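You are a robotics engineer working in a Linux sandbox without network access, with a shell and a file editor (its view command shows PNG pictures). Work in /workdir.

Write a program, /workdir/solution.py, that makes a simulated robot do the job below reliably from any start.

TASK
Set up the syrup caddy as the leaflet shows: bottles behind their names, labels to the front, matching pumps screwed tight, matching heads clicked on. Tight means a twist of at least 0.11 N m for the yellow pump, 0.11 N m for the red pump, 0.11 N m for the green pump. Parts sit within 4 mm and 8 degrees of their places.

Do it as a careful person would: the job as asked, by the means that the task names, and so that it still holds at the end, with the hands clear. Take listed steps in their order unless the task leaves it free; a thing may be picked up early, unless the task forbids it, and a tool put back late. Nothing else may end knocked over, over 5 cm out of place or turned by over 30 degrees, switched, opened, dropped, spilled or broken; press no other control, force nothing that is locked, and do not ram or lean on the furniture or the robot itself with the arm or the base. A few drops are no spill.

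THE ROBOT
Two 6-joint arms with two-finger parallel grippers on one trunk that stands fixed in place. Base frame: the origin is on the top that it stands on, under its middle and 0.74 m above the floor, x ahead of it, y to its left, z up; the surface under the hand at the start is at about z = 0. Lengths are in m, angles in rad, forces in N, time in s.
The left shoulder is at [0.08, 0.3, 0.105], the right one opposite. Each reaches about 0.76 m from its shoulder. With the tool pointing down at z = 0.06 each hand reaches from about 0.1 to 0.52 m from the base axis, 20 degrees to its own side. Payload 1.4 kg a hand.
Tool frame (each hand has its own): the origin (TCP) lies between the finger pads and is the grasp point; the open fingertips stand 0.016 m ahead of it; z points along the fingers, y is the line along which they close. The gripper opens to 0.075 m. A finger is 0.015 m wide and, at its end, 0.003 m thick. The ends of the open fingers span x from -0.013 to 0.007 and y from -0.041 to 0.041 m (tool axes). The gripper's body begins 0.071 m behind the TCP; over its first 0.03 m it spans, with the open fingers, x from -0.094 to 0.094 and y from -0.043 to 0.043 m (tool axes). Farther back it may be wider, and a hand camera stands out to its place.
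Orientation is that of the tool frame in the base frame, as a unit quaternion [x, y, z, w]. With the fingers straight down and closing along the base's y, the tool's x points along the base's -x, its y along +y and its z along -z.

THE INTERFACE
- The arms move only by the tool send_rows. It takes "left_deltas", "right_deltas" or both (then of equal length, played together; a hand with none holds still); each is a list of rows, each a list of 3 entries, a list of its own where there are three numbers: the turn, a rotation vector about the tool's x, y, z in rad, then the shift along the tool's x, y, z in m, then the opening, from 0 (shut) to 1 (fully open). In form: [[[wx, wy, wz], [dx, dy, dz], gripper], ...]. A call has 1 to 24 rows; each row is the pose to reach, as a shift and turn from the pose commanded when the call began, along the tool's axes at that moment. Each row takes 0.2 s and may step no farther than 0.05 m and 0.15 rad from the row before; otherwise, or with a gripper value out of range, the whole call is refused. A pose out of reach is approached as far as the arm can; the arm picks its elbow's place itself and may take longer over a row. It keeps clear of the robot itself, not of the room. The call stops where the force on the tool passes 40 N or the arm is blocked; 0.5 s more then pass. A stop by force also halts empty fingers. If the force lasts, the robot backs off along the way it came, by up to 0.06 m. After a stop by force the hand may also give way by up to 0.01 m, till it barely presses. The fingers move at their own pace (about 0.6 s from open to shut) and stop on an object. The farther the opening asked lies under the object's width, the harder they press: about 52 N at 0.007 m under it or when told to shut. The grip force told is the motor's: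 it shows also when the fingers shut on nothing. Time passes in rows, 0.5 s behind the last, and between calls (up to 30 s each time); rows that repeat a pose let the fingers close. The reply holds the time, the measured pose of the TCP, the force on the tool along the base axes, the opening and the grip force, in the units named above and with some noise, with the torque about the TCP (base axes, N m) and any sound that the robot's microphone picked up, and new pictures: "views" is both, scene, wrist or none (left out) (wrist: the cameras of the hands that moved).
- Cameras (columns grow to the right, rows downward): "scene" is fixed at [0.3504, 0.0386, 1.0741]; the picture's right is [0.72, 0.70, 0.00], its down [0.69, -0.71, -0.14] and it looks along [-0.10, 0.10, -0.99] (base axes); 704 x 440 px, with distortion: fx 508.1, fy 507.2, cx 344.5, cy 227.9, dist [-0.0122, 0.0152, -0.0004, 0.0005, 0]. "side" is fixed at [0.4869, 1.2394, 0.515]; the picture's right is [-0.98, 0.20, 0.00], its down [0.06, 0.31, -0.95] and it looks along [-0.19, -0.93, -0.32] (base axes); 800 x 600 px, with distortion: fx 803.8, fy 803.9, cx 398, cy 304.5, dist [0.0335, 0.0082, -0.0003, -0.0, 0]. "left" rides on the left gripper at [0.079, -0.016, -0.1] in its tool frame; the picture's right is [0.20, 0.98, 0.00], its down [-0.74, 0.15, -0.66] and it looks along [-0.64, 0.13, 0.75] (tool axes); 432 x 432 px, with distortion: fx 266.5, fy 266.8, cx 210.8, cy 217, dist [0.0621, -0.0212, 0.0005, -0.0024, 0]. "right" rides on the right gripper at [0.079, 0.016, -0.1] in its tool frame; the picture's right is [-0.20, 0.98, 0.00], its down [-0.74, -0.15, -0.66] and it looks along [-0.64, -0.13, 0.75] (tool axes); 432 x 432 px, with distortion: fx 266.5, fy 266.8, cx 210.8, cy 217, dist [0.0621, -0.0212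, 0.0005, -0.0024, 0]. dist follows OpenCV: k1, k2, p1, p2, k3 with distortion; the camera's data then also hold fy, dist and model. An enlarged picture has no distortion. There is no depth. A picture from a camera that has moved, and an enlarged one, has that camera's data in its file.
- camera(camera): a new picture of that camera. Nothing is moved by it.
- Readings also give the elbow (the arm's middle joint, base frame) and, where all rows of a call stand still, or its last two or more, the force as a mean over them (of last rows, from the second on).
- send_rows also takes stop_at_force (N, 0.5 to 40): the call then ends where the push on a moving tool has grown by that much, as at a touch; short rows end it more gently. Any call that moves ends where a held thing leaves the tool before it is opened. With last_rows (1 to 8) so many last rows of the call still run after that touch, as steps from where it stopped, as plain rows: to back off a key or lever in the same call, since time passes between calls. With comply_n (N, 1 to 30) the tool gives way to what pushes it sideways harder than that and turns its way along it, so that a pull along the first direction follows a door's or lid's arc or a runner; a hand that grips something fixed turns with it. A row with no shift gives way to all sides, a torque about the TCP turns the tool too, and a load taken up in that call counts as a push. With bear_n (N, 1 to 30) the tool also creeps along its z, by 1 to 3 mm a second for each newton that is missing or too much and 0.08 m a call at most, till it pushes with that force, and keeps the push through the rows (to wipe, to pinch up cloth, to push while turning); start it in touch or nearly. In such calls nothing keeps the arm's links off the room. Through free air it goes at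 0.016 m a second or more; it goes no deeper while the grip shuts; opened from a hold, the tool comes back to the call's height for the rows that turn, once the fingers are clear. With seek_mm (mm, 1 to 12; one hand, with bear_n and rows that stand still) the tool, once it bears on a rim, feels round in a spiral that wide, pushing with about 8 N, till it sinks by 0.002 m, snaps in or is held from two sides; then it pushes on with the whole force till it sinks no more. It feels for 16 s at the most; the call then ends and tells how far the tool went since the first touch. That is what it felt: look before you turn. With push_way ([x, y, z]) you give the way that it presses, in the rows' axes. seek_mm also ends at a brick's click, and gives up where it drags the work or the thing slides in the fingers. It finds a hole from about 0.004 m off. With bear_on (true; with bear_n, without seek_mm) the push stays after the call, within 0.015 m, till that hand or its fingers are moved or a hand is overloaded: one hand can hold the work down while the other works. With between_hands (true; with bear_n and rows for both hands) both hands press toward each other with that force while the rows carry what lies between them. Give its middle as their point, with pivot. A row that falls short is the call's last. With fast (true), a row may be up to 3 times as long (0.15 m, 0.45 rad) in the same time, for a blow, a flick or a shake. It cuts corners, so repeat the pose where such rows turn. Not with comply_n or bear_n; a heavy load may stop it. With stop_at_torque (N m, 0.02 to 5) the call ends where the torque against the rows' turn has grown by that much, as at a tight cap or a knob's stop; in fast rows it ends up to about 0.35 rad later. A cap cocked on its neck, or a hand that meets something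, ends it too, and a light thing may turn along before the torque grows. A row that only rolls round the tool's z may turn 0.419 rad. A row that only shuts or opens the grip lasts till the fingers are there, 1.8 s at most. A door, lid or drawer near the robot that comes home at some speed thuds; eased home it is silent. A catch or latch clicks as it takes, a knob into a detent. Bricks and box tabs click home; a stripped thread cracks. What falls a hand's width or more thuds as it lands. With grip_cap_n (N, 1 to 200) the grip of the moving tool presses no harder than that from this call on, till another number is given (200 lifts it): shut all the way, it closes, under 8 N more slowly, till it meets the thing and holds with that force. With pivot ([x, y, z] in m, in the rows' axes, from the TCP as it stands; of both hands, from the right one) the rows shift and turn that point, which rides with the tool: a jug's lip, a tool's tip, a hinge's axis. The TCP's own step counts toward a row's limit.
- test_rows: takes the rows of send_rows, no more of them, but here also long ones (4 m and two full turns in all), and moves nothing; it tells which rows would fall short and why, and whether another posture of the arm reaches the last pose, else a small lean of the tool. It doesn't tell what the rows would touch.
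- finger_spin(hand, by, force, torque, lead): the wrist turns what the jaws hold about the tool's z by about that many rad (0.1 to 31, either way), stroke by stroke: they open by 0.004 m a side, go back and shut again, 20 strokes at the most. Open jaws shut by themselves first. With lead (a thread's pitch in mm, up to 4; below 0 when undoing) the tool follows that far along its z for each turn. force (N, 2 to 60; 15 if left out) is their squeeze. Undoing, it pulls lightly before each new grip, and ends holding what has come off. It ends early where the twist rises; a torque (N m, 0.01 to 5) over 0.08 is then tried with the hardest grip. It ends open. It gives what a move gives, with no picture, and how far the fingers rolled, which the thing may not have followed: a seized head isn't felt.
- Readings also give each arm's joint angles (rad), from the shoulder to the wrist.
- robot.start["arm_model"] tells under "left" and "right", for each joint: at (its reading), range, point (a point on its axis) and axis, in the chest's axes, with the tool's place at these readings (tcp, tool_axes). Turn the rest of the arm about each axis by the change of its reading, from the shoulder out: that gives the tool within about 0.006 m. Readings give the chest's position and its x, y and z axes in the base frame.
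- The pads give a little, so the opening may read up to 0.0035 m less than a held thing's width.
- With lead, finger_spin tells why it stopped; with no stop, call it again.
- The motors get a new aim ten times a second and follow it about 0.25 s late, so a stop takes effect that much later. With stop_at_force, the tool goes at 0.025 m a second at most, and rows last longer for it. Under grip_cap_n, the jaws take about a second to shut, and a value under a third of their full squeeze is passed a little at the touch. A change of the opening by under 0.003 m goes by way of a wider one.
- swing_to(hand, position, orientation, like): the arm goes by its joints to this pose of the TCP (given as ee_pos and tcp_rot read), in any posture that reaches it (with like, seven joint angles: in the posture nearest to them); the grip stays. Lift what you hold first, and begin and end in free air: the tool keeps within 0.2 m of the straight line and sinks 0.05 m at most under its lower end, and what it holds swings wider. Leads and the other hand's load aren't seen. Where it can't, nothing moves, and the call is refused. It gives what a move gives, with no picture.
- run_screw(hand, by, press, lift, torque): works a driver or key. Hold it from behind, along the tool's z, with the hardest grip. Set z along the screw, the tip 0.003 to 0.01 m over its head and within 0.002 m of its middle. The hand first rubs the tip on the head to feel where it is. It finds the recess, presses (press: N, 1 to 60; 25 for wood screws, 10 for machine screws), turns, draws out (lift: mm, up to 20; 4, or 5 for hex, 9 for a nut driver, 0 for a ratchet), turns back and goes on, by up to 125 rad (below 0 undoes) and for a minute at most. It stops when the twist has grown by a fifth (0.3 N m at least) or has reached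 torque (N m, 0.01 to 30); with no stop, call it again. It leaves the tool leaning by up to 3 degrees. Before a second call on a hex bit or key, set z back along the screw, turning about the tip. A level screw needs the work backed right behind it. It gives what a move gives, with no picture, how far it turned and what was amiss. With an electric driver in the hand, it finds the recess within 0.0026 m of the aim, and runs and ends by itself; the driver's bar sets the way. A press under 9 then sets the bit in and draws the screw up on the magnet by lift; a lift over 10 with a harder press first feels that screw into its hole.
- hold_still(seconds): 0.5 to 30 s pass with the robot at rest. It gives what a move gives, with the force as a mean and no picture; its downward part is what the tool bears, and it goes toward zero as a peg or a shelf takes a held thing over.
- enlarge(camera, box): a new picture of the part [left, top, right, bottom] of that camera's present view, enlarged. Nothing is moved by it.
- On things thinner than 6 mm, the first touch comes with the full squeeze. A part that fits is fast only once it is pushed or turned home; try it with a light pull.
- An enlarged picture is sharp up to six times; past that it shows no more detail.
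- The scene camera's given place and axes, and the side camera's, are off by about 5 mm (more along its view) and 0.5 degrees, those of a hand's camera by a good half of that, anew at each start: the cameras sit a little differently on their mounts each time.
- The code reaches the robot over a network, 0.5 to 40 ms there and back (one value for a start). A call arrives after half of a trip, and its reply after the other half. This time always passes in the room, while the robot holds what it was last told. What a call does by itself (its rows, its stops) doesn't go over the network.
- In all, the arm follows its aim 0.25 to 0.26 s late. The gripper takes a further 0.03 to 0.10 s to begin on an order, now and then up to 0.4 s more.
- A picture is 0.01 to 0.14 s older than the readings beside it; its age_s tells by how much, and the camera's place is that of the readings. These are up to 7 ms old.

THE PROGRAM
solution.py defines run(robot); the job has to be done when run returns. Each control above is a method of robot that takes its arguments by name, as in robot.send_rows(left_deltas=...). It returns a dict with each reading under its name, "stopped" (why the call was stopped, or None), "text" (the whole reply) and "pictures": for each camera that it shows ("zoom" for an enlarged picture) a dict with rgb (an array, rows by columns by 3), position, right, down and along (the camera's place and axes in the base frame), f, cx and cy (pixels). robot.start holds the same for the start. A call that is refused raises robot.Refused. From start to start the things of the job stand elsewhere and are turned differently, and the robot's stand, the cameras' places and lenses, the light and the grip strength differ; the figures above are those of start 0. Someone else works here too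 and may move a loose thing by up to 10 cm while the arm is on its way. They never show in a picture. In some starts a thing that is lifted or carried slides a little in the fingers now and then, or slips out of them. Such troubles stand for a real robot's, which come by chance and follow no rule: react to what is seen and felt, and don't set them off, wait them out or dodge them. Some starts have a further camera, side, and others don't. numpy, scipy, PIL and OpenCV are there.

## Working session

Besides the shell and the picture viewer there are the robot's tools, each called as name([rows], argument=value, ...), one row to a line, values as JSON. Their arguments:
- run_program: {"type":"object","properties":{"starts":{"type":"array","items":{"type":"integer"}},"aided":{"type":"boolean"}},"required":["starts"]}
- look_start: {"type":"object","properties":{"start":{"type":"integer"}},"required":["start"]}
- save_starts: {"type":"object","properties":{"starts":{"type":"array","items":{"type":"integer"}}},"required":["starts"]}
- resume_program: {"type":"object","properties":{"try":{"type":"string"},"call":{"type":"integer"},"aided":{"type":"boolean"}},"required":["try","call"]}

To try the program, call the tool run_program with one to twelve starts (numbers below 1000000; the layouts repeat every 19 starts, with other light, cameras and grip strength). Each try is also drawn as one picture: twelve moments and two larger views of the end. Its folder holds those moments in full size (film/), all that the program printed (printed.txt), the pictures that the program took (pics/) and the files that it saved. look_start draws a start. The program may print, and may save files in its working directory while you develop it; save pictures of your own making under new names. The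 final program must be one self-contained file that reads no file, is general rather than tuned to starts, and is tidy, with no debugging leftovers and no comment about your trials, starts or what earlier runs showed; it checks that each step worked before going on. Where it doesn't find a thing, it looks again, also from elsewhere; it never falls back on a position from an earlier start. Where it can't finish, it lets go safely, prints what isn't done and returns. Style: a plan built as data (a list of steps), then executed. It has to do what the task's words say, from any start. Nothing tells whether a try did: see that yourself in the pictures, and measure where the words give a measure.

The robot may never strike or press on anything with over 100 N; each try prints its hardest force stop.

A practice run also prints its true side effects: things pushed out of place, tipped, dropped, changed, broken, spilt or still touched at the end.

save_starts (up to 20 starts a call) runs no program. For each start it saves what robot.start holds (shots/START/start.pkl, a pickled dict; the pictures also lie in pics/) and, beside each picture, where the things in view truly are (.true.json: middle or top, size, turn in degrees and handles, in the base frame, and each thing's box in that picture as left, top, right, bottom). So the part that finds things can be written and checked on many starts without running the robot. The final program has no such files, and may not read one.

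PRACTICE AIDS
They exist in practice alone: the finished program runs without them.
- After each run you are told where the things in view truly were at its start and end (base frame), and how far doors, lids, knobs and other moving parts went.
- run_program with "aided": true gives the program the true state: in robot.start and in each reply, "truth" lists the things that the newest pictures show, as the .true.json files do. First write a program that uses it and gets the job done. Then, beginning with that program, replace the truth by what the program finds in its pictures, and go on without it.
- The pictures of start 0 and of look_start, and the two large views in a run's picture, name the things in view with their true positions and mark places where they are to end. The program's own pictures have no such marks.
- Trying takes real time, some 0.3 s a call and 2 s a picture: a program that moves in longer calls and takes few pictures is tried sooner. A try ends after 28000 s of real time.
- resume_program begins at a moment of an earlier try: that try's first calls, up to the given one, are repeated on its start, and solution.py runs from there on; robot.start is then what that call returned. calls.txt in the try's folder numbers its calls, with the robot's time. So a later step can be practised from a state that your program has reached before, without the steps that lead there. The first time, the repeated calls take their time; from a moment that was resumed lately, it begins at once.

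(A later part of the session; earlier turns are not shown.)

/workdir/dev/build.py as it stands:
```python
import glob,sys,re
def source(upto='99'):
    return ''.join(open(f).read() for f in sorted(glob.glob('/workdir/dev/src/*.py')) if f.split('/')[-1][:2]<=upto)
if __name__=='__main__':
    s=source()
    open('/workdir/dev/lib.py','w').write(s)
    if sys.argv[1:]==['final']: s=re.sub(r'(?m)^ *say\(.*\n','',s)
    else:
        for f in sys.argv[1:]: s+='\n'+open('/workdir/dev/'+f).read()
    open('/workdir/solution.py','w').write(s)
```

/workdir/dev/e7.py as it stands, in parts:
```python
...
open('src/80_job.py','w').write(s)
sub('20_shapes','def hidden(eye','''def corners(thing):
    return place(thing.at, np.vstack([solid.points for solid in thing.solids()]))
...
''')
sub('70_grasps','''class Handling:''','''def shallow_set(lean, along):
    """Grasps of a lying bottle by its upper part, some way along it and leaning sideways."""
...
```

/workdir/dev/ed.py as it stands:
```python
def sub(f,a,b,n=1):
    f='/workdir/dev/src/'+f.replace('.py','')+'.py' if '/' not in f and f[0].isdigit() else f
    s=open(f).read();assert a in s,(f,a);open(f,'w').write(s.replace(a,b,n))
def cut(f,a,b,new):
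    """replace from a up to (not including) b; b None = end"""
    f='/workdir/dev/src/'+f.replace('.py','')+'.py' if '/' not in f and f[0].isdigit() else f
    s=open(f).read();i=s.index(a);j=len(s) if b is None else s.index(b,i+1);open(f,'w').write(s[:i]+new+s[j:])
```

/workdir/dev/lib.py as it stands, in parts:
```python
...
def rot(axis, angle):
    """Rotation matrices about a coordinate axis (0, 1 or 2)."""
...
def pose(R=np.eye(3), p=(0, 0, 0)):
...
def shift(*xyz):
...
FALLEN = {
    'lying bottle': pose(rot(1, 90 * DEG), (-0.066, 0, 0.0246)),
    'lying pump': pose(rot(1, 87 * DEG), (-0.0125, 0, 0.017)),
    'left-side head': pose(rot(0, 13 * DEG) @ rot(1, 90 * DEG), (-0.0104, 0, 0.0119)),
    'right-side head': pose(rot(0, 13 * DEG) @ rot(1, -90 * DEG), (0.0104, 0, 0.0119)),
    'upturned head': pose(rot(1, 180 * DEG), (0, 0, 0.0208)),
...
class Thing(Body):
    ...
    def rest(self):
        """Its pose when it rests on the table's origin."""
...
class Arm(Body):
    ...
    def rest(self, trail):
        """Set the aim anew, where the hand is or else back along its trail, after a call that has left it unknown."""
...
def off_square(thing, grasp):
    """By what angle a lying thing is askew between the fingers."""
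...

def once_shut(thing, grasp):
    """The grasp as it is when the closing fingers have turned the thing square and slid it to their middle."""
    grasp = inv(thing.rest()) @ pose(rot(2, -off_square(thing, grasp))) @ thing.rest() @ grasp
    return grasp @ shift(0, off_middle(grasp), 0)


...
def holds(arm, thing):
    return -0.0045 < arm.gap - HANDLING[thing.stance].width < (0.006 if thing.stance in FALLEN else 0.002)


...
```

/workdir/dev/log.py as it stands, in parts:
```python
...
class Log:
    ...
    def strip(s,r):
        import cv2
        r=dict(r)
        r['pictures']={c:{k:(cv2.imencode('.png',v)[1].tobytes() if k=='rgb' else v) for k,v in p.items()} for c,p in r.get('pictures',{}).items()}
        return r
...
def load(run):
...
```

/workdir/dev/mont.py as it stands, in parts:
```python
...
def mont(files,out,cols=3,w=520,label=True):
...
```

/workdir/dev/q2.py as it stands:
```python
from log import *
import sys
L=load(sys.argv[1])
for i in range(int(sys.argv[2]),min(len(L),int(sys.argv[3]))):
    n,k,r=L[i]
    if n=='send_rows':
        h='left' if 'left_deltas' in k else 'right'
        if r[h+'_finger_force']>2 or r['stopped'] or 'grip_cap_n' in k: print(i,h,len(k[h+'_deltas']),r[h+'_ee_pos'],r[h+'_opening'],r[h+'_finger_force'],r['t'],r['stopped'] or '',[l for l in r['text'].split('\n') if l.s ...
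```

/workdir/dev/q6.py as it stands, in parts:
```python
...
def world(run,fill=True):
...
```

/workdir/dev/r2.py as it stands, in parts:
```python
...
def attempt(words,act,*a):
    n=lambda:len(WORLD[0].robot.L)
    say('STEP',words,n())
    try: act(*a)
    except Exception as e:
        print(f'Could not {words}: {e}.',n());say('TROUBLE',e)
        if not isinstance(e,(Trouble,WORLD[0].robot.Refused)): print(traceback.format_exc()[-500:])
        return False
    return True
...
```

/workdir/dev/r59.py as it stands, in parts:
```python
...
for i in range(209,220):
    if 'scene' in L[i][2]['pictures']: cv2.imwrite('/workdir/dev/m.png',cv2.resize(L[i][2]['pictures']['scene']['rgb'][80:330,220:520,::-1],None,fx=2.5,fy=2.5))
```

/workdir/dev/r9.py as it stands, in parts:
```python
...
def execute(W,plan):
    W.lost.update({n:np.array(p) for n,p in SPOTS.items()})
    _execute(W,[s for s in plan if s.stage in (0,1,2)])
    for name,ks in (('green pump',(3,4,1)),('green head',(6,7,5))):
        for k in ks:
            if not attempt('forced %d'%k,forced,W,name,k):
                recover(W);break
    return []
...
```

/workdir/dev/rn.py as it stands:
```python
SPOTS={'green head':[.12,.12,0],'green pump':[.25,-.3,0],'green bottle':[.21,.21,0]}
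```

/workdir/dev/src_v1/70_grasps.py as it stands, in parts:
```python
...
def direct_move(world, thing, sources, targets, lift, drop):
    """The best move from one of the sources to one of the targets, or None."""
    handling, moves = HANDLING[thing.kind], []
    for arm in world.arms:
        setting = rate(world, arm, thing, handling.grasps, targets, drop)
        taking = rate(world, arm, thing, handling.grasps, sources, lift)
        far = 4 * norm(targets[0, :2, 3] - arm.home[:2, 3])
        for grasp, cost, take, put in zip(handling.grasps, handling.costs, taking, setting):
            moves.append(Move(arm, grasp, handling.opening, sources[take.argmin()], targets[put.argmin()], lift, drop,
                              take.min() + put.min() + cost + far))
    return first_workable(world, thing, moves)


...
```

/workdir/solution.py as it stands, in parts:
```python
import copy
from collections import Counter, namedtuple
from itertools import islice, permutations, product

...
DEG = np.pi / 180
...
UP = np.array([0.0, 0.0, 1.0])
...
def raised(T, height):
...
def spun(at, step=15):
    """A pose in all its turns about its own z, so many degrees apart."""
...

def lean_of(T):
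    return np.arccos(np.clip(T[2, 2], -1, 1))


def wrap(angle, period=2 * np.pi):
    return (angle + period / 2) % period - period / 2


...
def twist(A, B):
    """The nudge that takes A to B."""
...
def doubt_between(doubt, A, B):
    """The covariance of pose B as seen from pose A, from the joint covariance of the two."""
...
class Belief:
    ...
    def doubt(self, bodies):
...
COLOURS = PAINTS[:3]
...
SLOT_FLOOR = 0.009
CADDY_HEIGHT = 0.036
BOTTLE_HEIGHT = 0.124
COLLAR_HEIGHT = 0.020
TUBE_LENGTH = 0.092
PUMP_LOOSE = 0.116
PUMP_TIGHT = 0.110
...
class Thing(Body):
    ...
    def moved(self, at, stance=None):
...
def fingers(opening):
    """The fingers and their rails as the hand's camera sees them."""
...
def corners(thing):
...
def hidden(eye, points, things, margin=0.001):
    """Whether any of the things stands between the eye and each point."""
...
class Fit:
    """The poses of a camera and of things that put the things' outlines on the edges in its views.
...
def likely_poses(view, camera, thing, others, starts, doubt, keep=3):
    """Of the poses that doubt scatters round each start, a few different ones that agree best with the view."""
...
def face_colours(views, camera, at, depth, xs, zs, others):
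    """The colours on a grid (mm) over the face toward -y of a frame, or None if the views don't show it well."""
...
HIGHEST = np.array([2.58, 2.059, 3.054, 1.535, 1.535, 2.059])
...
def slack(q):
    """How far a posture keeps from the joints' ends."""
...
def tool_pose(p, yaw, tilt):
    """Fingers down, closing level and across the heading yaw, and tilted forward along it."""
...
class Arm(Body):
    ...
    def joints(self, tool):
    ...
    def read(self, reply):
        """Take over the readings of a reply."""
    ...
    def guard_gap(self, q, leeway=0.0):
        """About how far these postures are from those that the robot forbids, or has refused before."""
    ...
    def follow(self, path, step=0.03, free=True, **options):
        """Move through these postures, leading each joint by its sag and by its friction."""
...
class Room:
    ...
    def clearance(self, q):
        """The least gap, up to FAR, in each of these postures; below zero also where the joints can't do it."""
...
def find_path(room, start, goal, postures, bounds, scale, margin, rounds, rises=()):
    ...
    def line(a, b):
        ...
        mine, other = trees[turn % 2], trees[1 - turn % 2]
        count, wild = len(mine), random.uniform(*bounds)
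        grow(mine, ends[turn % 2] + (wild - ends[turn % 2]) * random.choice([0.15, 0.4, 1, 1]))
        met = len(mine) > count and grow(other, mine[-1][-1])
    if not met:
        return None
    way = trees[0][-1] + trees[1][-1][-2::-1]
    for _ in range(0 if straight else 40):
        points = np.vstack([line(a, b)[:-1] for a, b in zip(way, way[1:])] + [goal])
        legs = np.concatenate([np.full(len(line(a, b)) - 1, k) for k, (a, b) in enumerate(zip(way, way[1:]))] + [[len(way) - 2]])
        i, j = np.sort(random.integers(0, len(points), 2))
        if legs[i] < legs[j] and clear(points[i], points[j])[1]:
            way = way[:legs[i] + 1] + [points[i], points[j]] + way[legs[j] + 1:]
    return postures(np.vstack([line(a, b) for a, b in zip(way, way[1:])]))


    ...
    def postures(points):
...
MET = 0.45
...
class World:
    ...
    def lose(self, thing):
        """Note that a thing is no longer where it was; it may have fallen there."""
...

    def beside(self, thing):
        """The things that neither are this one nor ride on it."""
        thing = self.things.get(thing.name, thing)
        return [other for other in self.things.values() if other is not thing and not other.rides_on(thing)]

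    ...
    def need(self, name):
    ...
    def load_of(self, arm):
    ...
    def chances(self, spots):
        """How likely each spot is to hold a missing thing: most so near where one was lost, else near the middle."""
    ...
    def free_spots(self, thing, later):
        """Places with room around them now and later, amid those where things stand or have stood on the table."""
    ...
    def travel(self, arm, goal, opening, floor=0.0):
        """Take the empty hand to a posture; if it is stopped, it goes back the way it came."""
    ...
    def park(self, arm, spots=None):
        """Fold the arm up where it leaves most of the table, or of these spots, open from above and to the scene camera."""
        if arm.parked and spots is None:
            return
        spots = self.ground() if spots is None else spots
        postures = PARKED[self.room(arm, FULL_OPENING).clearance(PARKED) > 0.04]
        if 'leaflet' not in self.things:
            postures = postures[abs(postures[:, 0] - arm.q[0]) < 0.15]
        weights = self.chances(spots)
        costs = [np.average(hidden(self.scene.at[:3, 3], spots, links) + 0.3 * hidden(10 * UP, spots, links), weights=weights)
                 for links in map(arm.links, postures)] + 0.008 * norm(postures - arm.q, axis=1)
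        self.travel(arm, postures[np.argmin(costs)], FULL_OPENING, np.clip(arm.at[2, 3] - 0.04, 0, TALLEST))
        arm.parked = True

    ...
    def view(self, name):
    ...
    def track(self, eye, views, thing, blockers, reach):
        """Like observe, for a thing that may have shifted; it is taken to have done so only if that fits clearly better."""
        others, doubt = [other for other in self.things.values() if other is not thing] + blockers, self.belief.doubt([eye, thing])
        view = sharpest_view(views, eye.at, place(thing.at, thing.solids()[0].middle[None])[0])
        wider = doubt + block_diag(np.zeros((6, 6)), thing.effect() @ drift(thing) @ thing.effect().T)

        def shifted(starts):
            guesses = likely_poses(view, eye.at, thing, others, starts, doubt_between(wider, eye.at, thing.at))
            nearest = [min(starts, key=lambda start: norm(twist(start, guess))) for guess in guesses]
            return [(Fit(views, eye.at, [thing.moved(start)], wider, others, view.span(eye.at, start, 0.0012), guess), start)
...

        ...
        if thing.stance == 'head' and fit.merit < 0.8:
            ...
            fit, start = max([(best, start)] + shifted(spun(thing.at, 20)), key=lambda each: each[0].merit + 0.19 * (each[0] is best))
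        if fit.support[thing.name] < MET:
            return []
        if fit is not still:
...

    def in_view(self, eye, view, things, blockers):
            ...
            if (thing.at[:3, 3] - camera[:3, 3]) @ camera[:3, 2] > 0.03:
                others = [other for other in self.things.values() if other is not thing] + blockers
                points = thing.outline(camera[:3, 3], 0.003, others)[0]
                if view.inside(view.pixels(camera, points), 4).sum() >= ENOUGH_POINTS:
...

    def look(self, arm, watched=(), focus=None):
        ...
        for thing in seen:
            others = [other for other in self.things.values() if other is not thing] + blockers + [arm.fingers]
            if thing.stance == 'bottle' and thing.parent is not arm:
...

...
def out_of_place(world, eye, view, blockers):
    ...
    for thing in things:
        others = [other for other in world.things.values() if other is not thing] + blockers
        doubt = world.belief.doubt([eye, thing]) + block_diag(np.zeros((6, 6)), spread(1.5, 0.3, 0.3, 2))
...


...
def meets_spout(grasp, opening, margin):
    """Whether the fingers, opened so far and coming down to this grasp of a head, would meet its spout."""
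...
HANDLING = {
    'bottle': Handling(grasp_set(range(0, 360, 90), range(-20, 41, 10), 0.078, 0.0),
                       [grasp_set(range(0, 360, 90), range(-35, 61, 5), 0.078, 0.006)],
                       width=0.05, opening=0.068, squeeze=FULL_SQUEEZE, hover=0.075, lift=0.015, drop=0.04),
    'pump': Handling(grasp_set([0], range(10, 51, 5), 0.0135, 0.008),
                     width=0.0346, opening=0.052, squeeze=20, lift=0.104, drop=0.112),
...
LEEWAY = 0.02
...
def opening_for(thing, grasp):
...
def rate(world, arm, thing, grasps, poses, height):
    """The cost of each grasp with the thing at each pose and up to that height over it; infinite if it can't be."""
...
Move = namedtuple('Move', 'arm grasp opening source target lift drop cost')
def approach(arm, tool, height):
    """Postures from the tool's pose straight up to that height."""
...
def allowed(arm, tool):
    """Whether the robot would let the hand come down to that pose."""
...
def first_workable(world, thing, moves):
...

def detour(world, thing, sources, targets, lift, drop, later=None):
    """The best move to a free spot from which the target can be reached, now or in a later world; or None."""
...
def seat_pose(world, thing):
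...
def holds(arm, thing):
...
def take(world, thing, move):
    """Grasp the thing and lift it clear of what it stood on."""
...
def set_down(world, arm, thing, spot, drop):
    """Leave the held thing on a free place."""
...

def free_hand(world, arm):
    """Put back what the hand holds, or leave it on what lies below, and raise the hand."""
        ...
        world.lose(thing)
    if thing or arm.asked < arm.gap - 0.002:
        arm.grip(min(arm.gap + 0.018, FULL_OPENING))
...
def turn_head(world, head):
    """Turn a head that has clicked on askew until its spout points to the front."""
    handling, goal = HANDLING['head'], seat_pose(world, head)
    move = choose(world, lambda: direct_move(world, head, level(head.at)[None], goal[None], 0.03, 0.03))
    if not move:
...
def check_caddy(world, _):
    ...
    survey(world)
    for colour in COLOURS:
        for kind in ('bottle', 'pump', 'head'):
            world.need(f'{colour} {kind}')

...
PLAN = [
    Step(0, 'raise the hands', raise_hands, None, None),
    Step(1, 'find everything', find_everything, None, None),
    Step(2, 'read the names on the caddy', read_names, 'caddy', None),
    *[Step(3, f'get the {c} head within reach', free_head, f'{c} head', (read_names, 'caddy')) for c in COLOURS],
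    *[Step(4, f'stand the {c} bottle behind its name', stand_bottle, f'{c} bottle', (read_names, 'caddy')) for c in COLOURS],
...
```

```bash
cd /workdir/dev; grep -v "^ label\|^ stroke\|^ fingers\|^ print" ../runs/043_start39/say.txt | cut -c1-200 | awk '/STEP forced/{f=1} f' | sed 's/^ \(#[0-9]*\).*| /\1 /' | grep -v "^#[0-9]* $\|search green bottle" | head -40; python3 q2.py 043_start39 60 170; cat > q8.py <<'E'
from log import *
import cv2,sys
from mont import mont
L=load(sys.argv[1]);ims=[]
for i in map(int,sys.argv[2:]):
    while L[i][0]!='enlarge': i+=1
    im=L[i][2]['pictures']['zoom']['rgb'][:,:,::-1].copy();cv2.putText(im,str(i),(8,40),0,1.2,(0,255,255),2);ims.append(im)
mont(ims,'/workdir/dev/m.png',3,430)
E
python3 q8.py 043_start39 66 68 99 104 144 149
```

```text
STEP forced 3 59
#66 gp[0.69 0.75 0.69 0.69] d[-1.8 -1.1 0 -1.7 -0.1 0.7] e[-4.4 -23.3 -21.5 68.9]
#69 gp[0.71 0.74 0.73 0.73] d[0.2 0.1 0.1 -0 -0 -0 ] e[-4.2 -23.2 -21.4 68.9]
TROUBLE the fingers missed the green pump
STEP free the left hand 72
STEP free the right hand 72
STEP look the table over 74
 search leaflet leaflet 0.91 [494 7 -0];
STEP forced 6 84
#96 gh[0.88 0.88 0.88] d[0.6 -0.3 0.3 0 -0.1 0.4] e[-0.1 -11 14.3 -59.4]
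#99 gh[0.77 0.78 0.78] d[0.4 0.2 0 0.1 0.1 -0.1] e[0.3 -10.8 14.3 -59.6]
#105 gh[0.64 0.84 0.83 0.84] d[-1 -0.2 0.4 -0.3 3.4 3.9] e[4.9 -12.2 15.5 -67.5]
#108 gh[0.94 0.94 0.93] d[-0 0 0.1 0.1 0 0.1] e[8.5 5.9 14.5 -59 ]
#117 gh[0.88 0.88 0.88] d[0.5 0.2 0.2 -0.1 0.1 -0.4] e[9.1 4.7 14.1 -59.3]
STEP forced 7 118
#141 gh[0.93 0.93 0.93 0.93] d[-0.2 0 0.2 -0 0 -0.4] e[8.9 4.7 14.3 -59.6]
#144 gh[0.85 0.86 0.86 0.86] d[-0 0 -0 0 -0 -0] e[8.8 4.7 14.3 -59.7]
#149 gh[0.49 0.87 0.87 0.87] d[-1.1 -1.4 -0.4 -3 -1.9 -12.4] e[8.1 4.3 14.2 -54.9]
TROUBLE the left arm was stopped: stopped in row 6 (left hand): the held thing left the tool; the commanded pose is now the measured one
STEP free the left hand 151
STEP free the right hand 153
STEP look the table over 153
 search leaflet leaflet 0.91 [493 7 -0];
 search green head head 0.82 [159 55 -0]; left-si 0.80 [161 64 12]; right-s 0.66 [161 45 12]; upturne 0.88 [159 55 20];
 search green head head 0.70 [160 53 0]; left-si 0.39 [161 65 12]; right-s 0.69 [161 45 12]; upturne 0.91 [160 54 21];
STEP park the left arm 167
STEP park the right arm 168
71 right 1 [0.2527, -0.3223, 0.0253] 0.0407 15.6 480.6  []
72 right 1 [0.253, -0.3223, 0.0252] 0.0585 0.0 481.5  []
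102 left 1 [0.1287, 0.1253, 0.0261] 0.0243 13.3 507.1  []
103 left 8 [0.1283, 0.1251, 0.0547] 0.0224 14.2 509.3  []
106 left 21 [0.1708, 0.0795, 0.0554] 0.0224 14.5 514.3  []
109 left 5 [0.1726, 0.0767, 0.0546] 0.0224 13.9 516.1  []
110 left 5 [0.1714, 0.0787, 0.0521] 0.0224 13.7 517.6  []
111 left 5 [0.1721, 0.0793, 0.053] 0.0224 14.3 519.2  []
112 left 5 [0.1725, 0.0781, 0.0556] 0.0224 14.3 520.7  []
113 left 10 [0.1723, 0.0791, 0.0242] 0.0224 14.3 523.2  []
114 left 1 [0.1723, 0.0791, 0.0215] 0.0323 0.0 524.1  []
146 left 1 [0.1738, 0.0753, 0.0256] 0.0247 7.5 537.6  []
147 left 8 [0.1728, 0.0766, 0.0527] 0.0247 7.4 539.7  []
150 left 15 [0.1644, 0.0798, 0.055] 0.0133 0.0 541.7 stopped in row 6 (left hand): the held thing left the tool; the commanded pose is now the measured one []
151 left 1 [0.1643, 0.0798, 0.0551] 0.0312 0.1 542.6  []
```

View /workdir/dev/m.png

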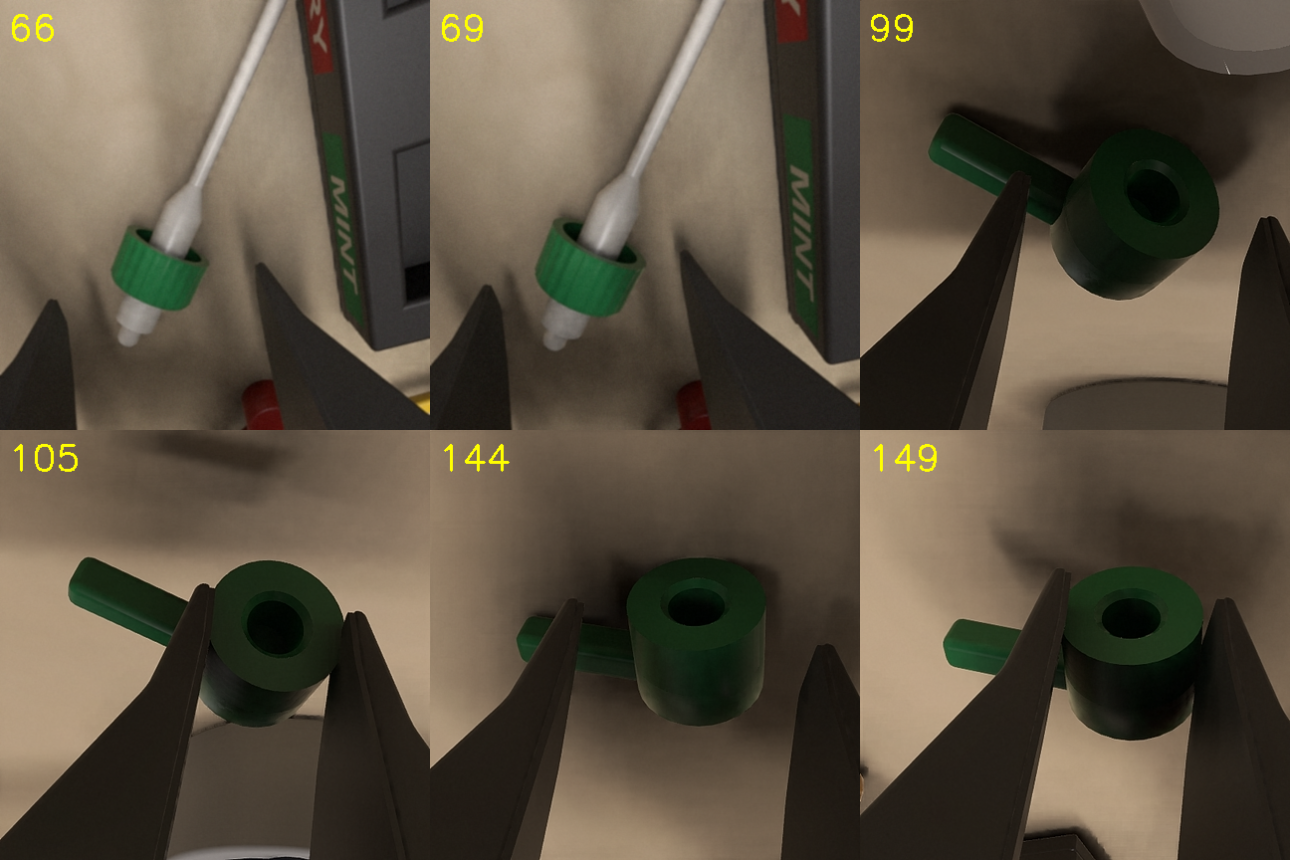

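```bash
cd /workdir/dev; python3 - <<'E'
from ed import *
cut('70_grasps','def once_shut','    return grasp @ shift(0, off_middle','''def once_shut(thing, grasp):
    """The grasp once the closing fingers have slid the thing to their middle, and turned one square that they hold by its ends."""
    if abs(grasp[2, 1]) > 0.7:
        grasp = inv(thing.rest()) @ pose(rot(2, -off_square(thing, grasp))) @ thing.rest() @ grasp
''')
sub('80_job','(0.006 if thing.stance in FALLEN','(0.008 if thing.stance in FALLEN')
sub('/workdir/dev/r9.py',",('green head',(6,7,5))):",",('green head',(3,4,5))):")
E
python3 build.py log.py harness.py r2.py r9.py rn.py
```

```text
(no output)
```

resume_program(try="029_start39", call=192, aided=true)

```text
start 39: the program ran to its end; ended at 591 s after 267 calls; force stops 0; side effects: none; picture: runs/044_start39/film.png
truly, at the start (base frame, m): small vanilla bottle middle [0.118, -0.078, 0.062], turned -7.0 degrees; small cherry bottle middle [0.279, -0.014, 0.062], turned 17.0 degrees; small mint bottle middle [0.129, 0.062, 0.062], turned 86.0 degrees; yellow pump middle [0.583, -0.22, 0.089], turned -28.0 degrees; yellow pump head middle [0.41, -0.309, 0.011], turned -41.0 degrees; red pump middle [0.474, -0.161, 0.089], turned -28.0 degrees; red pump head middle [0.34, -0.372, 0.011], turned -14.0 degrees; green pump middle [0.528, -0.19, 0.089], turned -28.0 degrees; green pump head middle [0.44, -0.454, 0.011], turned -2.0 degrees; pump stand middle [0.528, -0.19, 0.056], turned -28.0 degrees; syrup caddy middle [0.279, -0.18, 0.018], turned -45.0 degrees; syrup leaflet middle [0.562, 0.076, 0.133], turned -45.0 degrees
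truly, at the end (base frame, m): small vanilla bottle middle [0.118, -0.078, 0.062], turned -7.0 degrees; small cherry bottle middle [0.279, -0.014, 0.062], turned 17.0 degrees; small mint bottle middle [0.208, 0.206, 0.025], turned -119.0 degrees; yellow pump middle [0.583, -0.22, 0.089], turned -28.0 degrees; yellow pump head middle [0.41, -0.309, 0.011], turned -41.0 degrees; red pump middle [0.474, -0.161, 0.089], turned -28.0 degrees; red pump head middle [0.34, -0.371, 0.011], turned -14.0 degrees; green pump middle [0.232, -0.359, 0.016], turned 152.0 degrees; green pump head middle [0.106, 0.128, 0.009], turned -44.0 degrees; syrup leaflet middle [0.562, 0.076, 0.133], turned -45.0 degrees
set 3 lying pump right [ 254. -306.   17.] -> [ 204. -344.   17.] 64 60
   ok
set 4 lying pump right [ 200. -345.   17.] -> [ 245. -377.   17.] 64 117
   ok
set 1 lying pump right [ 246. -377.   17.] -> [ 216. -379.   17.] 58 142
   ok
set 3 left-side head left [124. 122.  11.] -> [149.  70.  12.] 42 229
Could not forced 3: the green head is not where it was thought to be. 246
The caddy is set up.
```

```bash
cd /workdir/dev; grep -v "^ label\|^ stroke\|^ fingers\|^ print" ../runs/044_start39/say.txt | cut -c1-200 | awk '/STEP forced 3 1[0-9][0-9]/{f=1} f' | sed 's/^ \(#[0-9]*\).*| /\1 /' | grep -v "^#[0-9]* $\|search green bottle" | head -20; python3 q2.py 044_start39 225 270; python3 q8.py 044_start39 233 236 242 
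```

```text
STEP forced 3 163
#232 gh[0.91 0.91 0.91 0.91] d[0.5 0.6 -0 0.2 0.8 0.2] e[0.3 -9.8 13.5 -60.8]
#235 gh[0.90 0.91 0.91] d[0.5 0.1 0.1 0.4 -0.1 0.1] e[0.7 -9.7 13.6 -60.9]
#243 gh[0.11 0.27 0.24] d[0 0 0 0 0 0] e[-1.6 -4.4 13.5 -36.8]
#245 gh[0.43 0.38 0.39 0.34] d[0 0 0 0 0 0] e[-1.5 -4.4 13.5 -36.8]
TROUBLE the green head is not where it was thought to be
STEP free the left hand 246
#249 gh[0.51 0.95 0.55 0.94] d[-6 -1.8 1.4 3 -1.3 31.4] e[1.4 -9.9 11.7 -61.1]
STEP free the right hand 254
STEP look the table over 254
 search leaflet leaflet 0.91 [493 8 -0];
STEP park the left arm 264
STEP park the right arm 264
240 left 1 [0.1166, 0.1208, 0.0339] 0.027 13.2 569.9  []
241 left 7 [0.117, 0.1197, 0.0637] 0.027 14.2 571.8  []
246 left 5 [0.1171, 0.1195, 0.0639] 0.027 13.4 574.0  []
247 left 5 [0.1168, 0.1213, 0.0642] 0.027 13.6 575.5  []
250 left 10 [0.1151, 0.1213, 0.0645] 0.027 13.3 578.3  []
251 left 9 [0.1147, 0.1208, 0.034] 0.027 13.4 580.6  []
252 left 1 [0.1142, 0.1217, 0.0328] 0.0319 0.0 581.5  []
```

View /workdir/dev/m.png

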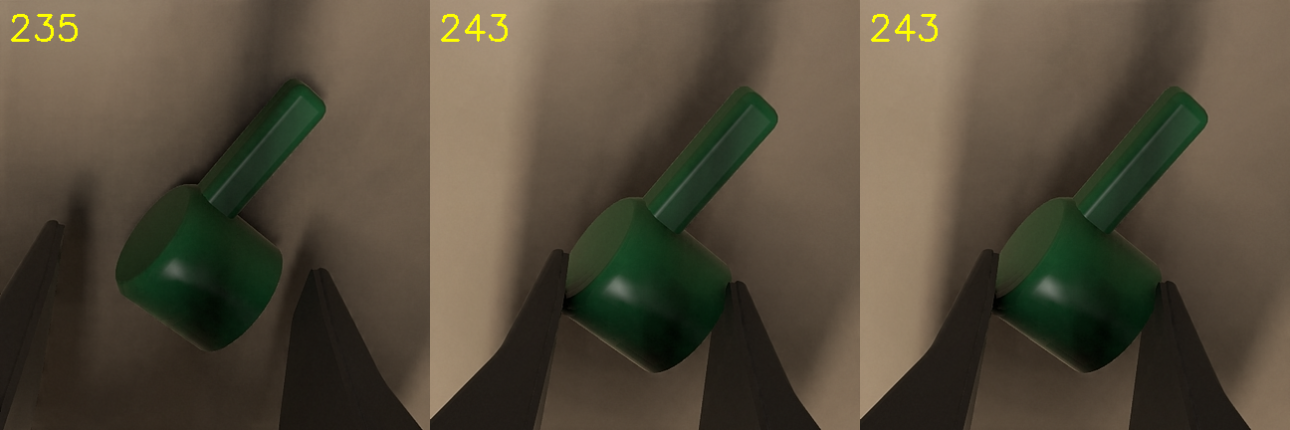

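```bash
cd /workdir/dev; python3 - <<'E'
from ed import *
cut('70_grasps','    """The grasp once the closing fingers have slid','        grasp = inv(thing.rest())','''    """The grasp once the closing fingers have slid the thing to their middle; flat ends a little askew turn square."""
    if abs(grasp[2, 1]) > np.cos(22 * DEG):
''')
E
python3 build.py final; awk 'length>125{print FILENAME":"FNR": "$0}' src/*.py | grep -v "say(" ; python3 - <<'E'
import ast,re,collections
s=open('/workdir/solution.py').read();t=ast.parse(s)
words=collections.Counter(re.findall(r'[A-Za-z_]\w*',s))
print([w for w in {n.name for n in ast.walk(t) if isinstance(n,(ast.FunctionDef,ast.ClassDef))}|{n.id for n in ast.walk(t) if isinstance(n,ast.Name)}|{n.attr for n in ast.walk(t) if isinstance(n,ast.Attribute) and isinstance(n.ctx,ast.Store)} if words[w]==1 and w not in dir(__builtins__)])
for f in ast.walk(t):
    if isinstance(f,ast.FunctionDef):
        st={n.id for n in ast.walk(f) if isinstance(n,ast.Name) and isinstance(n.ctx,ast.Store)}|{a.arg for a in f.args.args}
        ld={n.id for n in ast.walk(f) if isinstance(n,ast.Name) and isinstance(n.ctx,ast.Load)}
        if st-ld-{'_','self'}: print(f.name,st-ld-{'_'})
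E
```

```text
src/35_reading.py:55:     found = [face_colours(views, camera, at, 40, np.arange(-32, 33, 4) + x, np.arange(12, 31, 2), others) for x in (-90, 0, 90)]
src/50_paths.py:74:         free = np.c_[free.reshape(len(centres), -1), 3 * body, 3 * (overhead - 0.035), self.arm.guard_gap(q[able], self.leeway)]
src/50_paths.py:95:         needed = np.minimum((given + 0.3 * np.maximum(norm((points[:, None] - ends) * scale, axis=-1) - 0.01, 0)).min(1), margin)
src/50_paths.py:125:         legs = np.concatenate([np.full(len(line(a, b)) - 1, k) for k, (a, b) in enumerate(zip(way, way[1:]))] + [[len(way) - 2]])
src/60_world.py:162:         costs = [np.average(hidden(self.scene.at[:3, 3], spots, links) + 0.3 * hidden(10 * UP, spots, links), weights=weights)
src/60_world.py:170:         guesses = likely_poses(view, eye, arm.fingers, [], [arm.fingers.at], 2 * doubt_between(doubt, eye, arm.fingers.at), 5)
src/60_world.py:235:         others, doubt = [other for other in self.things.values() if other is not thing] + blockers, self.belief.doubt([eye, thing])
src/60_world.py:246:         fit, start = max([(still, thing.at)] + shifted([thing.at]), key=lambda each: each[0].merit + 0.07 * (each[0] is still))
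src/60_world.py:249:             fit, start = max([(best, start)] + shifted(spun(thing.at, 20)), key=lambda each: each[0].merit + 0.19 * (each[0] is best))
src/60_world.py:302:         yaws = heading + (self.random.uniform(-2.0, 2.0, count) if turn is None else turn + self.random.normal(0, 0.2, count))
src/65_survey.py:5: NAMES = ['leaflet', 'caddy', 'stand'] + [f'{colour} {kind}' for kind in ('bottle', 'pump', 'head') for colour in COLOURS[::-1]]
src/65_survey.py:68:             fit = Fit([view], camera, [thing.moved(at)], block_diag(1e-10 * np.eye(6), doubt), others, view.span(camera, at, 0.003))
src/65_survey.py:167:         arm = min(world.arms, key=lambda arm: norm((points.mean(0) - arm.home[:3, 3])[:2] + 0.1 * world.random.normal(size=2)))
src/70_grasps.py:17:     return grasps @ pose(rot(0, lean * DEG)) @ pose(p=np.outer(np.sign(grasps[:, 1, 0]), [0.003, 0, 0]) + [0, aside, -0.0135]), costs
src/70_grasps.py:160:         if world.room(arm, opening, without=[thing], leeway=LEEWAY).clearance(way[2:]).min() < 0.004 or not allowed(arm, at @ move.grasp):
src/70_grasps.py:172:         for grasp, cost, take in zip(handling.grasps, handling.costs, rate(world, arm, thing, handling.grasps, sources, lift)):
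src/70_grasps.py:181:     moves = sorted((move for move in moves if np.isfinite(move.cost)), key=lambda move: move.cost + 0.1 * world.random.random())
src/70_grasps.py:206:         takes = sorted((take for take in takes if np.isfinite(take[0])), key=lambda take: take[0] + 0.2 * world.random.random())
src/70_grasps.py:207:         takes = (take for take in takes if thing.stance != 'head' or not meets_spout(take[1], opening_for(thing, take[1]), 0.0015))
src/70_grasps.py:211:             moves.append(Move(arm, centred, opening_for(thing, grasp), source @ grasp @ inv(centred), poses[best[costs.argmin()]],
src/80_job.py:38:     return sources, targets, handling.lift if thing.at[2, 3] < 0.004 or thing.kind == 'pump' else handling.drop, handling.drop
src/80_job.py:61:     """Come down on the thing, watching it, and shut the fingers on it; gives the grasp aimed at and the hand's miss of it."""
src/80_job.py:228:                     arm.follow(approach(arm, arm.at, min(-corners(thing)[:, 2].min(), 0) - 0.002), 0.005, False, stop_at_force=5)
src/80_job.py:253:     steps = [np.zeros(3)] + [rot(2, way) @ [length, 0, 0] for length in (0.04, 0.08, 0.12) for way in np.arange(12) * np.pi / 6]
src/80_job.py:327:     return thing.parent is base and norm(miss[:3]) < 0.004 and norm(miss[3:5]) < 7 * DEG and (abs(miss[5]) < 7 * DEG or thing.kind == 'pump')
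['lean_of', 'BOTTLE_HEIGHT', 'CADDY_HEIGHT', 'COLLAR_HEIGHT', 'TUBE_LENGTH']
turn_head {'handling'}
```

```bash
cd /workdir/dev; python3 - <<'E'
from ed import *
sub('00_head','import copy\nfrom collections import Counter, namedtuple\n','''"""Set up the syrup caddy: bottles behind their names, pumps screwed tight, heads clicked on.

The things are found by fitting their outlines to the cameras' pictures, and the same fits teach the arms' errors.
PLAN, at the end, lists the steps. Each step checks its own result; after a failure the hands are emptied,
the table is looked over anew and what is left of the plan goes on.
"""
import copy
from collections import Counter, namedtuple
from contextlib import suppress
''')
cut('10_geom','def lean_of(T):','def wrap(','')
open('r2.py','a').write('\ndef lean_of(T): return np.arccos(np.clip(T[2, 2], -1, 1))\n')
for n in ('CADDY_HEIGHT = 0.036\n','BOTTLE_HEIGHT = 0.124\n','COLLAR_HEIGHT = 0.020\n','TUBE_LENGTH = 0.092\n'): sub('20_shapes',n,'')
sub('35_reading',"    found = [face_colours(views, camera, at, 40, np.arange(-32, 33, 4) + x, np.arange(12, 31, 2), others) for x in (-90, 0, 90)]",
"    found = [face_colours(views, camera, at, 40, np.arange(-32, 33, 4) + x, np.arange(12, 31, 2), others)\n             for x in (-90, 0, 90)]")
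sub('50_paths',"        free = np.c_[free.reshape(len(centres), -1), 3 * body, 3 * (overhead - 0.035), self.arm.guard_gap(q[able], self.leeway)]",
"        guarded = self.arm.guard_gap(q[able], self.leeway)\n        free = np.c_[free.reshape(len(centres), -1), 3 * body, 3 * (overhead - 0.035), guarded]")
sub('50_paths',"        needed = np.minimum((given + 0.3 * np.maximum(norm((points[:, None] - ends) * scale, axis=-1) - 0.01, 0)).min(1), margin)",
"        from_ends = norm((points[:, None] - ends) * scale, axis=-1)\n        needed = np.minimum((given + 0.3 * np.maximum(from_ends - 0.01, 0)).min(1), margin)")
cut('50_paths',"        points = np.vstack([line(a, b)[:-1] for a, b in zip(way, way[1:])] + [goal])","        i, j = np.sort",
"""        pieces = [line(a, b)[:-1] for a, b in zip(way, way[1:])]
        points = np.vstack(pieces + [goal])
        legs = np.r_[np.repeat(np.arange(len(pieces)), [len(piece) for piece in pieces]), len(pieces) - 1]
""")
cut('60_world',"        costs = [np.average(hidden(self.scene.at","        self.travel(arm, postures[np.argmin",
"""        covered = [hidden(self.scene.at[:3, 3], spots, links) + 0.3 * hidden(10 * UP, spots, links)
                   for links in map(arm.links, postures)]
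        costs = np.average(covered, 1, self.chances(spots)) + 0.008 * norm(postures - arm.q, axis=1)
""")
sub('60_world',"        weights = self.chances(spots)\n","")
sub('60_world',"        guesses = likely_poses(view, eye, arm.fingers, [], [arm.fingers.at], 2 * doubt_between(doubt, eye, arm.fingers.at), 5)",
"        scatter = 2 * doubt_between(doubt, eye, arm.fingers.at)\n        guesses = likely_poses(view, eye, arm.fingers, [], [arm.fingers.at], scatter, 5)")
sub('60_world',"        others, doubt = [other for other in self.things.values() if other is not thing] + blockers, self.belief.doubt([eye, thing])\n",
"        others, doubt = self.all_but(thing) + blockers, self.belief.doubt([eye, thing])\n")
sub('60_world',"others = [other for other in self.things.values() if other is not thing] + blockers\n","others = self.all_but(thing) + blockers\n")
sub('60_world',"others = [other for other in self.things.values() if other is not thing] + blockers + [arm.fingers]","others = self.all_but(thing) + blockers + [arm.fingers]")
sub('65_survey',"others = [other for other in world.things.values() if other is not thing] + blockers","others = world.all_but(thing) + blockers")
sub('60_world',"    def beside(self, thing):","    def all_but(self, thing):\n        return [other for other in self.things.values() if other is not thing]\n\n    def beside(self, thing):")
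cut('60_world',"        def shifted(starts):","        if fit.support[thing.name] < MET:\n            return []",
'''        def best_of(kept, starts, bonus):
            """The fit so far with its start, unless one from around these starts is better by more than the bonus."""
            fits = [kept]
            for guess in likely_poses(view, eye.at, thing, others, starts, doubt_between(wider, eye.at, thing.at)):
                near = min(starts, key=lambda at: norm(twist(at, guess)))
                span = view.span(eye.at, near, 0.0012)
                fits.append((Fit(views, eye.at, [thing.moved(near)], wider, others, span, guess), near))
            return max(fits, key=lambda each: each[0].merit + bonus * (each is kept))

        still = Fit(views, eye.at, [thing], doubt, others, reach)
        fit, start = best_of((still, thing.at), [thing.at], 0.07)
        if thing.stance == 'head' and fit.merit < 0.8:
            fit, start = best_of((fit, start), spun(thing.at, 20), 0.19)
''')
sub('60_world',"        yaws = heading + (self.random.uniform(-2.0, 2.0, count) if turn is None else turn + self.random.normal(0, 0.2, count))\n        tools = tool_pose(np.zeros(3), yaws,",
"        turns = self.random.uniform(-2.0, 2.0, count) if turn is None else self.random.normal(turn, 0.2, count)\n        tools = tool_pose(np.zeros(3), heading + turns,")
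sub('65_survey',"NAMES = ['leaflet', 'caddy', 'stand'] + [f'{colour} {kind}' for kind in ('bottle', 'pump', 'head') for colour in COLOURS[::-1]]",
"PARTS = [f'{colour} {kind}' for kind in ('bottle', 'pump', 'head') for colour in COLOURS[::-1]]\nNAMES = ['leaflet', 'caddy', 'stand'] + PARTS")
sub('80_job',"""    for colour in COLOURS:
        for kind in ('bottle', 'pump', 'head'):
            world.need(f'{colour} {kind}')""","""    for name in PARTS:
        world.need(name)""")
sub('65_survey',"            fit = Fit([view], camera, [thing.moved(at)], block_diag(1e-10 * np.eye(6), doubt), others, view.span(camera, at, 0.003))",
"            reach = view.span(camera, at, 0.003)\n            fit = Fit([view], camera, [thing.moved(at)], block_diag(1e-10 * np.eye(6), doubt), others, reach)")
sub('65_survey',"        arm = min(world.arms, key=lambda arm: norm((points.mean(0) - arm.home[:3, 3])[:2] + 0.1 * world.random.normal(size=2)))",
"        middle = points.mean(0)[:2]\n        arm = min(world.arms, key=lambda arm: norm(middle - arm.home[:2, 3] + world.random.normal(0, 0.1, 2)))")
sub('70_grasps',"    return grasps @ pose(rot(0, lean * DEG)) @ pose(p=np.outer(np.sign(grasps[:, 1, 0]), [0.003, 0, 0]) + [0, aside, -0.0135]), costs",
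"    back = np.outer(np.sign(grasps[:, 1, 0]), [0.003, 0, 0]) + [0, aside, -0.0135]\n    return grasps @ pose(rot(0, lean * DEG)) @ pose(p=back), costs")
cut('70_grasps',"        if world.room(arm, opening, without=[thing], leeway=LEEWAY).clearance(way[2:])","            return False",
"""        room = world.room(arm, opening, without=[thing], leeway=LEEWAY)
        if room.clearance(way[2:]).min() < 0.004 or not allowed(arm, at @ move.grasp):
""")
sub('70_grasps',"        for grasp, cost, take in zip(handling.grasps, handling.costs, rate(world, arm, thing, handling.grasps, sources, lift)):",
"        taking = rate(world, arm, thing, handling.grasps, sources, lift)\n        for grasp, cost, take in zip(handling.grasps, handling.costs, taking):")
sub('70_grasps',"    moves = sorted((move for move in moves if np.isfinite(move.cost)), key=lambda move: move.cost + 0.1 * world.random.random())\n",
"    moves = [move for move in moves if np.isfinite(move.cost)]\n    moves.sort(key=lambda move: move.cost + 0.1 * world.random.random())\n")
cut('70_grasps','def detour(',None,'''def ways_to_take(world, arm, thing, sources, lift):
    """The best few of all the grasps, cramped ones too, that this arm can reach: each with its cost and source."""
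    takes = []
    for rank, (grasps, costs) in enumerate(HANDLING[thing.stance].sets):
        taking = rate(world, arm, thing, grasps, sources, lift)
        takes += zip(taking.min(1) + 0.5 * costs + 0.7 * min(rank, 2), grasps, sources[taking.argmin(1)])
    takes = [take for take in takes if np.isfinite(take[0])]
    takes.sort(key=lambda take: take[0] + 0.2 * world.random.random())
    if thing.stance == 'head':
        takes = (take for take in takes if not meets_spout(take[1], opening_for(thing, take[1]), 0.0015))
    return islice((take for take in islice(takes, 300) if allowed(arm, take[2] @ take[1])), 10)


def detour(world, thing, sources, targets, lift, drop, later=None):
    """The best move to a free spot from which the target can be reached, now or in a later world; or None."""
    handling, later = HANDLING[thing.stance], later or world
    spots = world.free_spots(thing, later)
    poses = (pose(p=spots)[:, None] @ spun(np.eye(4), 30)).reshape(-1, 4, 4) @ thing.rest()
    onward, moves = np.full(len(poses), np.inf), []
    for arm in world.arms:
        ending = rate(later, arm, thing, handling.grasps, targets, drop).min(1) + handling.costs
        ending += 4 * norm(targets[0, :2, 3] - arm.home[:2, 3])
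        for k in [k for k in np.argsort(ending)[:4] if np.isfinite(ending[k])]:
            onward = np.minimum(onward, ending[k] + rate(later, arm, thing, handling.grasps[[k]], poses, handling.lift)[0])
    onward += 1.5 * norm(poses[:, :2, 3] - sources[0, :2, 3], axis=1)
    world.dead_ends.append(sources[0])
    for at in world.dead_ends:
        onward[norm((poses - at) * [0.05, 0.05, 0.05, 1], axis=(1, 2)) < 0.04] = np.inf
    best = np.argsort(onward)[:min(160, np.isfinite(onward).sum())]
    for arm in world.arms if len(best) and thing.stance != 'pump' else []:
        for cost, grasp, source in ways_to_take(world, arm, thing, sources, lift):
            shut = once_shut(thing, grasp)
            costs = cost + rate(world, arm, thing, shut[None], poses[best], handling.lift)[0] + onward[best]
            moves.append(Move(arm, shut, opening_for(thing, grasp), source @ grasp @ inv(shut),
                              poses[best[costs.argmin()]], lift, handling.lift, costs.min()))
    return first_workable(world, thing, moves)
''')
sub('80_job',"    return sources, targets, handling.lift if thing.at[2, 3] < 0.004 or thing.kind == 'pump' else handling.drop, handling.drop",
"    lift = handling.lift if thing.at[2, 3] < 0.004 or thing.kind == 'pump' else handling.drop\n    return sources, targets, lift, handling.drop")
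sub('80_job',"Come down on the thing, watching it, and shut the fingers on it; gives the grasp aimed at and the hand's miss of it.","Come down on the thing, watching it, and shut the fingers; gives the grasp aimed at and the hand's miss of it.")
cut('80_job','def free_hand(world, arm):','    if thing or arm.asked < arm.gap','''def put_back(world, arm, thing):
    """Lift the held thing clear and set it down where it was taken."""
    room = world.room(arm, arm.gap, load=thing, hold=thing.local)
    way_up = arm.joints(raised(arm.at, np.linspace(0, HANDLING[thing.stance].drop, 30)))
    way_up = way_up[:(slack(np.vstack([way_up, HIGHEST])) > 0).argmin()]
    if len(way_up):
        arm.follow(way_up[:np.minimum(room.clearance(way_up), 0.006).argmax() + 1], 0.01)
    set_down(world, arm, thing, *thing.origin)


def free_hand(world, arm):
    """Put back what the hand holds, or leave it on what lies below, and raise the hand."""
    thing = world.load_of(arm)
    if thing and holds(arm, thing):
        with suppress(Trouble):
            return put_back(world, arm, thing)
        if thing.parent is arm:
            depth = max(corners(thing)[:, 2].min(), 0) + 0.002
            with suppress(Trouble):
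                arm.follow(approach(arm, arm.at, -depth), 0.005, False, stop_at_force=5)
    if thing and thing.parent is arm:
        world.lose(thing)
''')
sub('80_job',"    steps = [np.zeros(3)] + [rot(2, way) @ [length, 0, 0] for length in (0.04, 0.08, 0.12) for way in np.arange(12) * np.pi / 6]",
"    steps = [np.zeros(3)] + [rot(2, way * DEG) @ [length, 0, 0] for length in (0.04, 0.08, 0.12) for way in range(0, 360, 30)]")
sub('80_job',"    return thing.parent is base and norm(miss[:3]) < 0.004 and norm(miss[3:5]) < 7 * DEG and (abs(miss[5]) < 7 * DEG or thing.kind == 'pump')",
"    turned = max(norm(miss[3:5]), 0 if thing.kind == 'pump' else abs(miss[5]))\n    return thing.parent is base and norm(miss[:3]) < 0.004 and turned < 7 * DEG")
sub('80_job',"    handling, goal = HANDLING['head'], seat_pose(world, head)\n","    goal = seat_pose(world, head)\n")
E
python3 build.py final; awk 'length>125{print FILENAME":"FNR": "$0}' ../solution.py; python3 -c "
exec(open('/workdir/solution.py').read());print(len(PLAN))"; wc ../solution.py; grep -n "say(\|truth\|pickle\|open(" ../solution.py; diff <(cat src_v3/*.py) <(cat src/*.py) | grep -c '^>'
```

```text
../solution.py:2207:     steps = [np.zeros(3)] + [rot(2, way * DEG) @ [length, 0, 0] for length in (0.04, 0.08, 0.12) for way in range(0, 360, 30)]
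19
  2512  15326 126699 ../solution.py
151
```

```bash
cd /workdir; wc -l solution.py; python3 -c "import solution; print('ok')"; python3 -m pyflakes solution.py 2>&1 | head; ls runs | tail -3
```

```text
2512 solution.py
ok
python3.13: No module named pyflakes
042_start39
043_start39
044_start39
```

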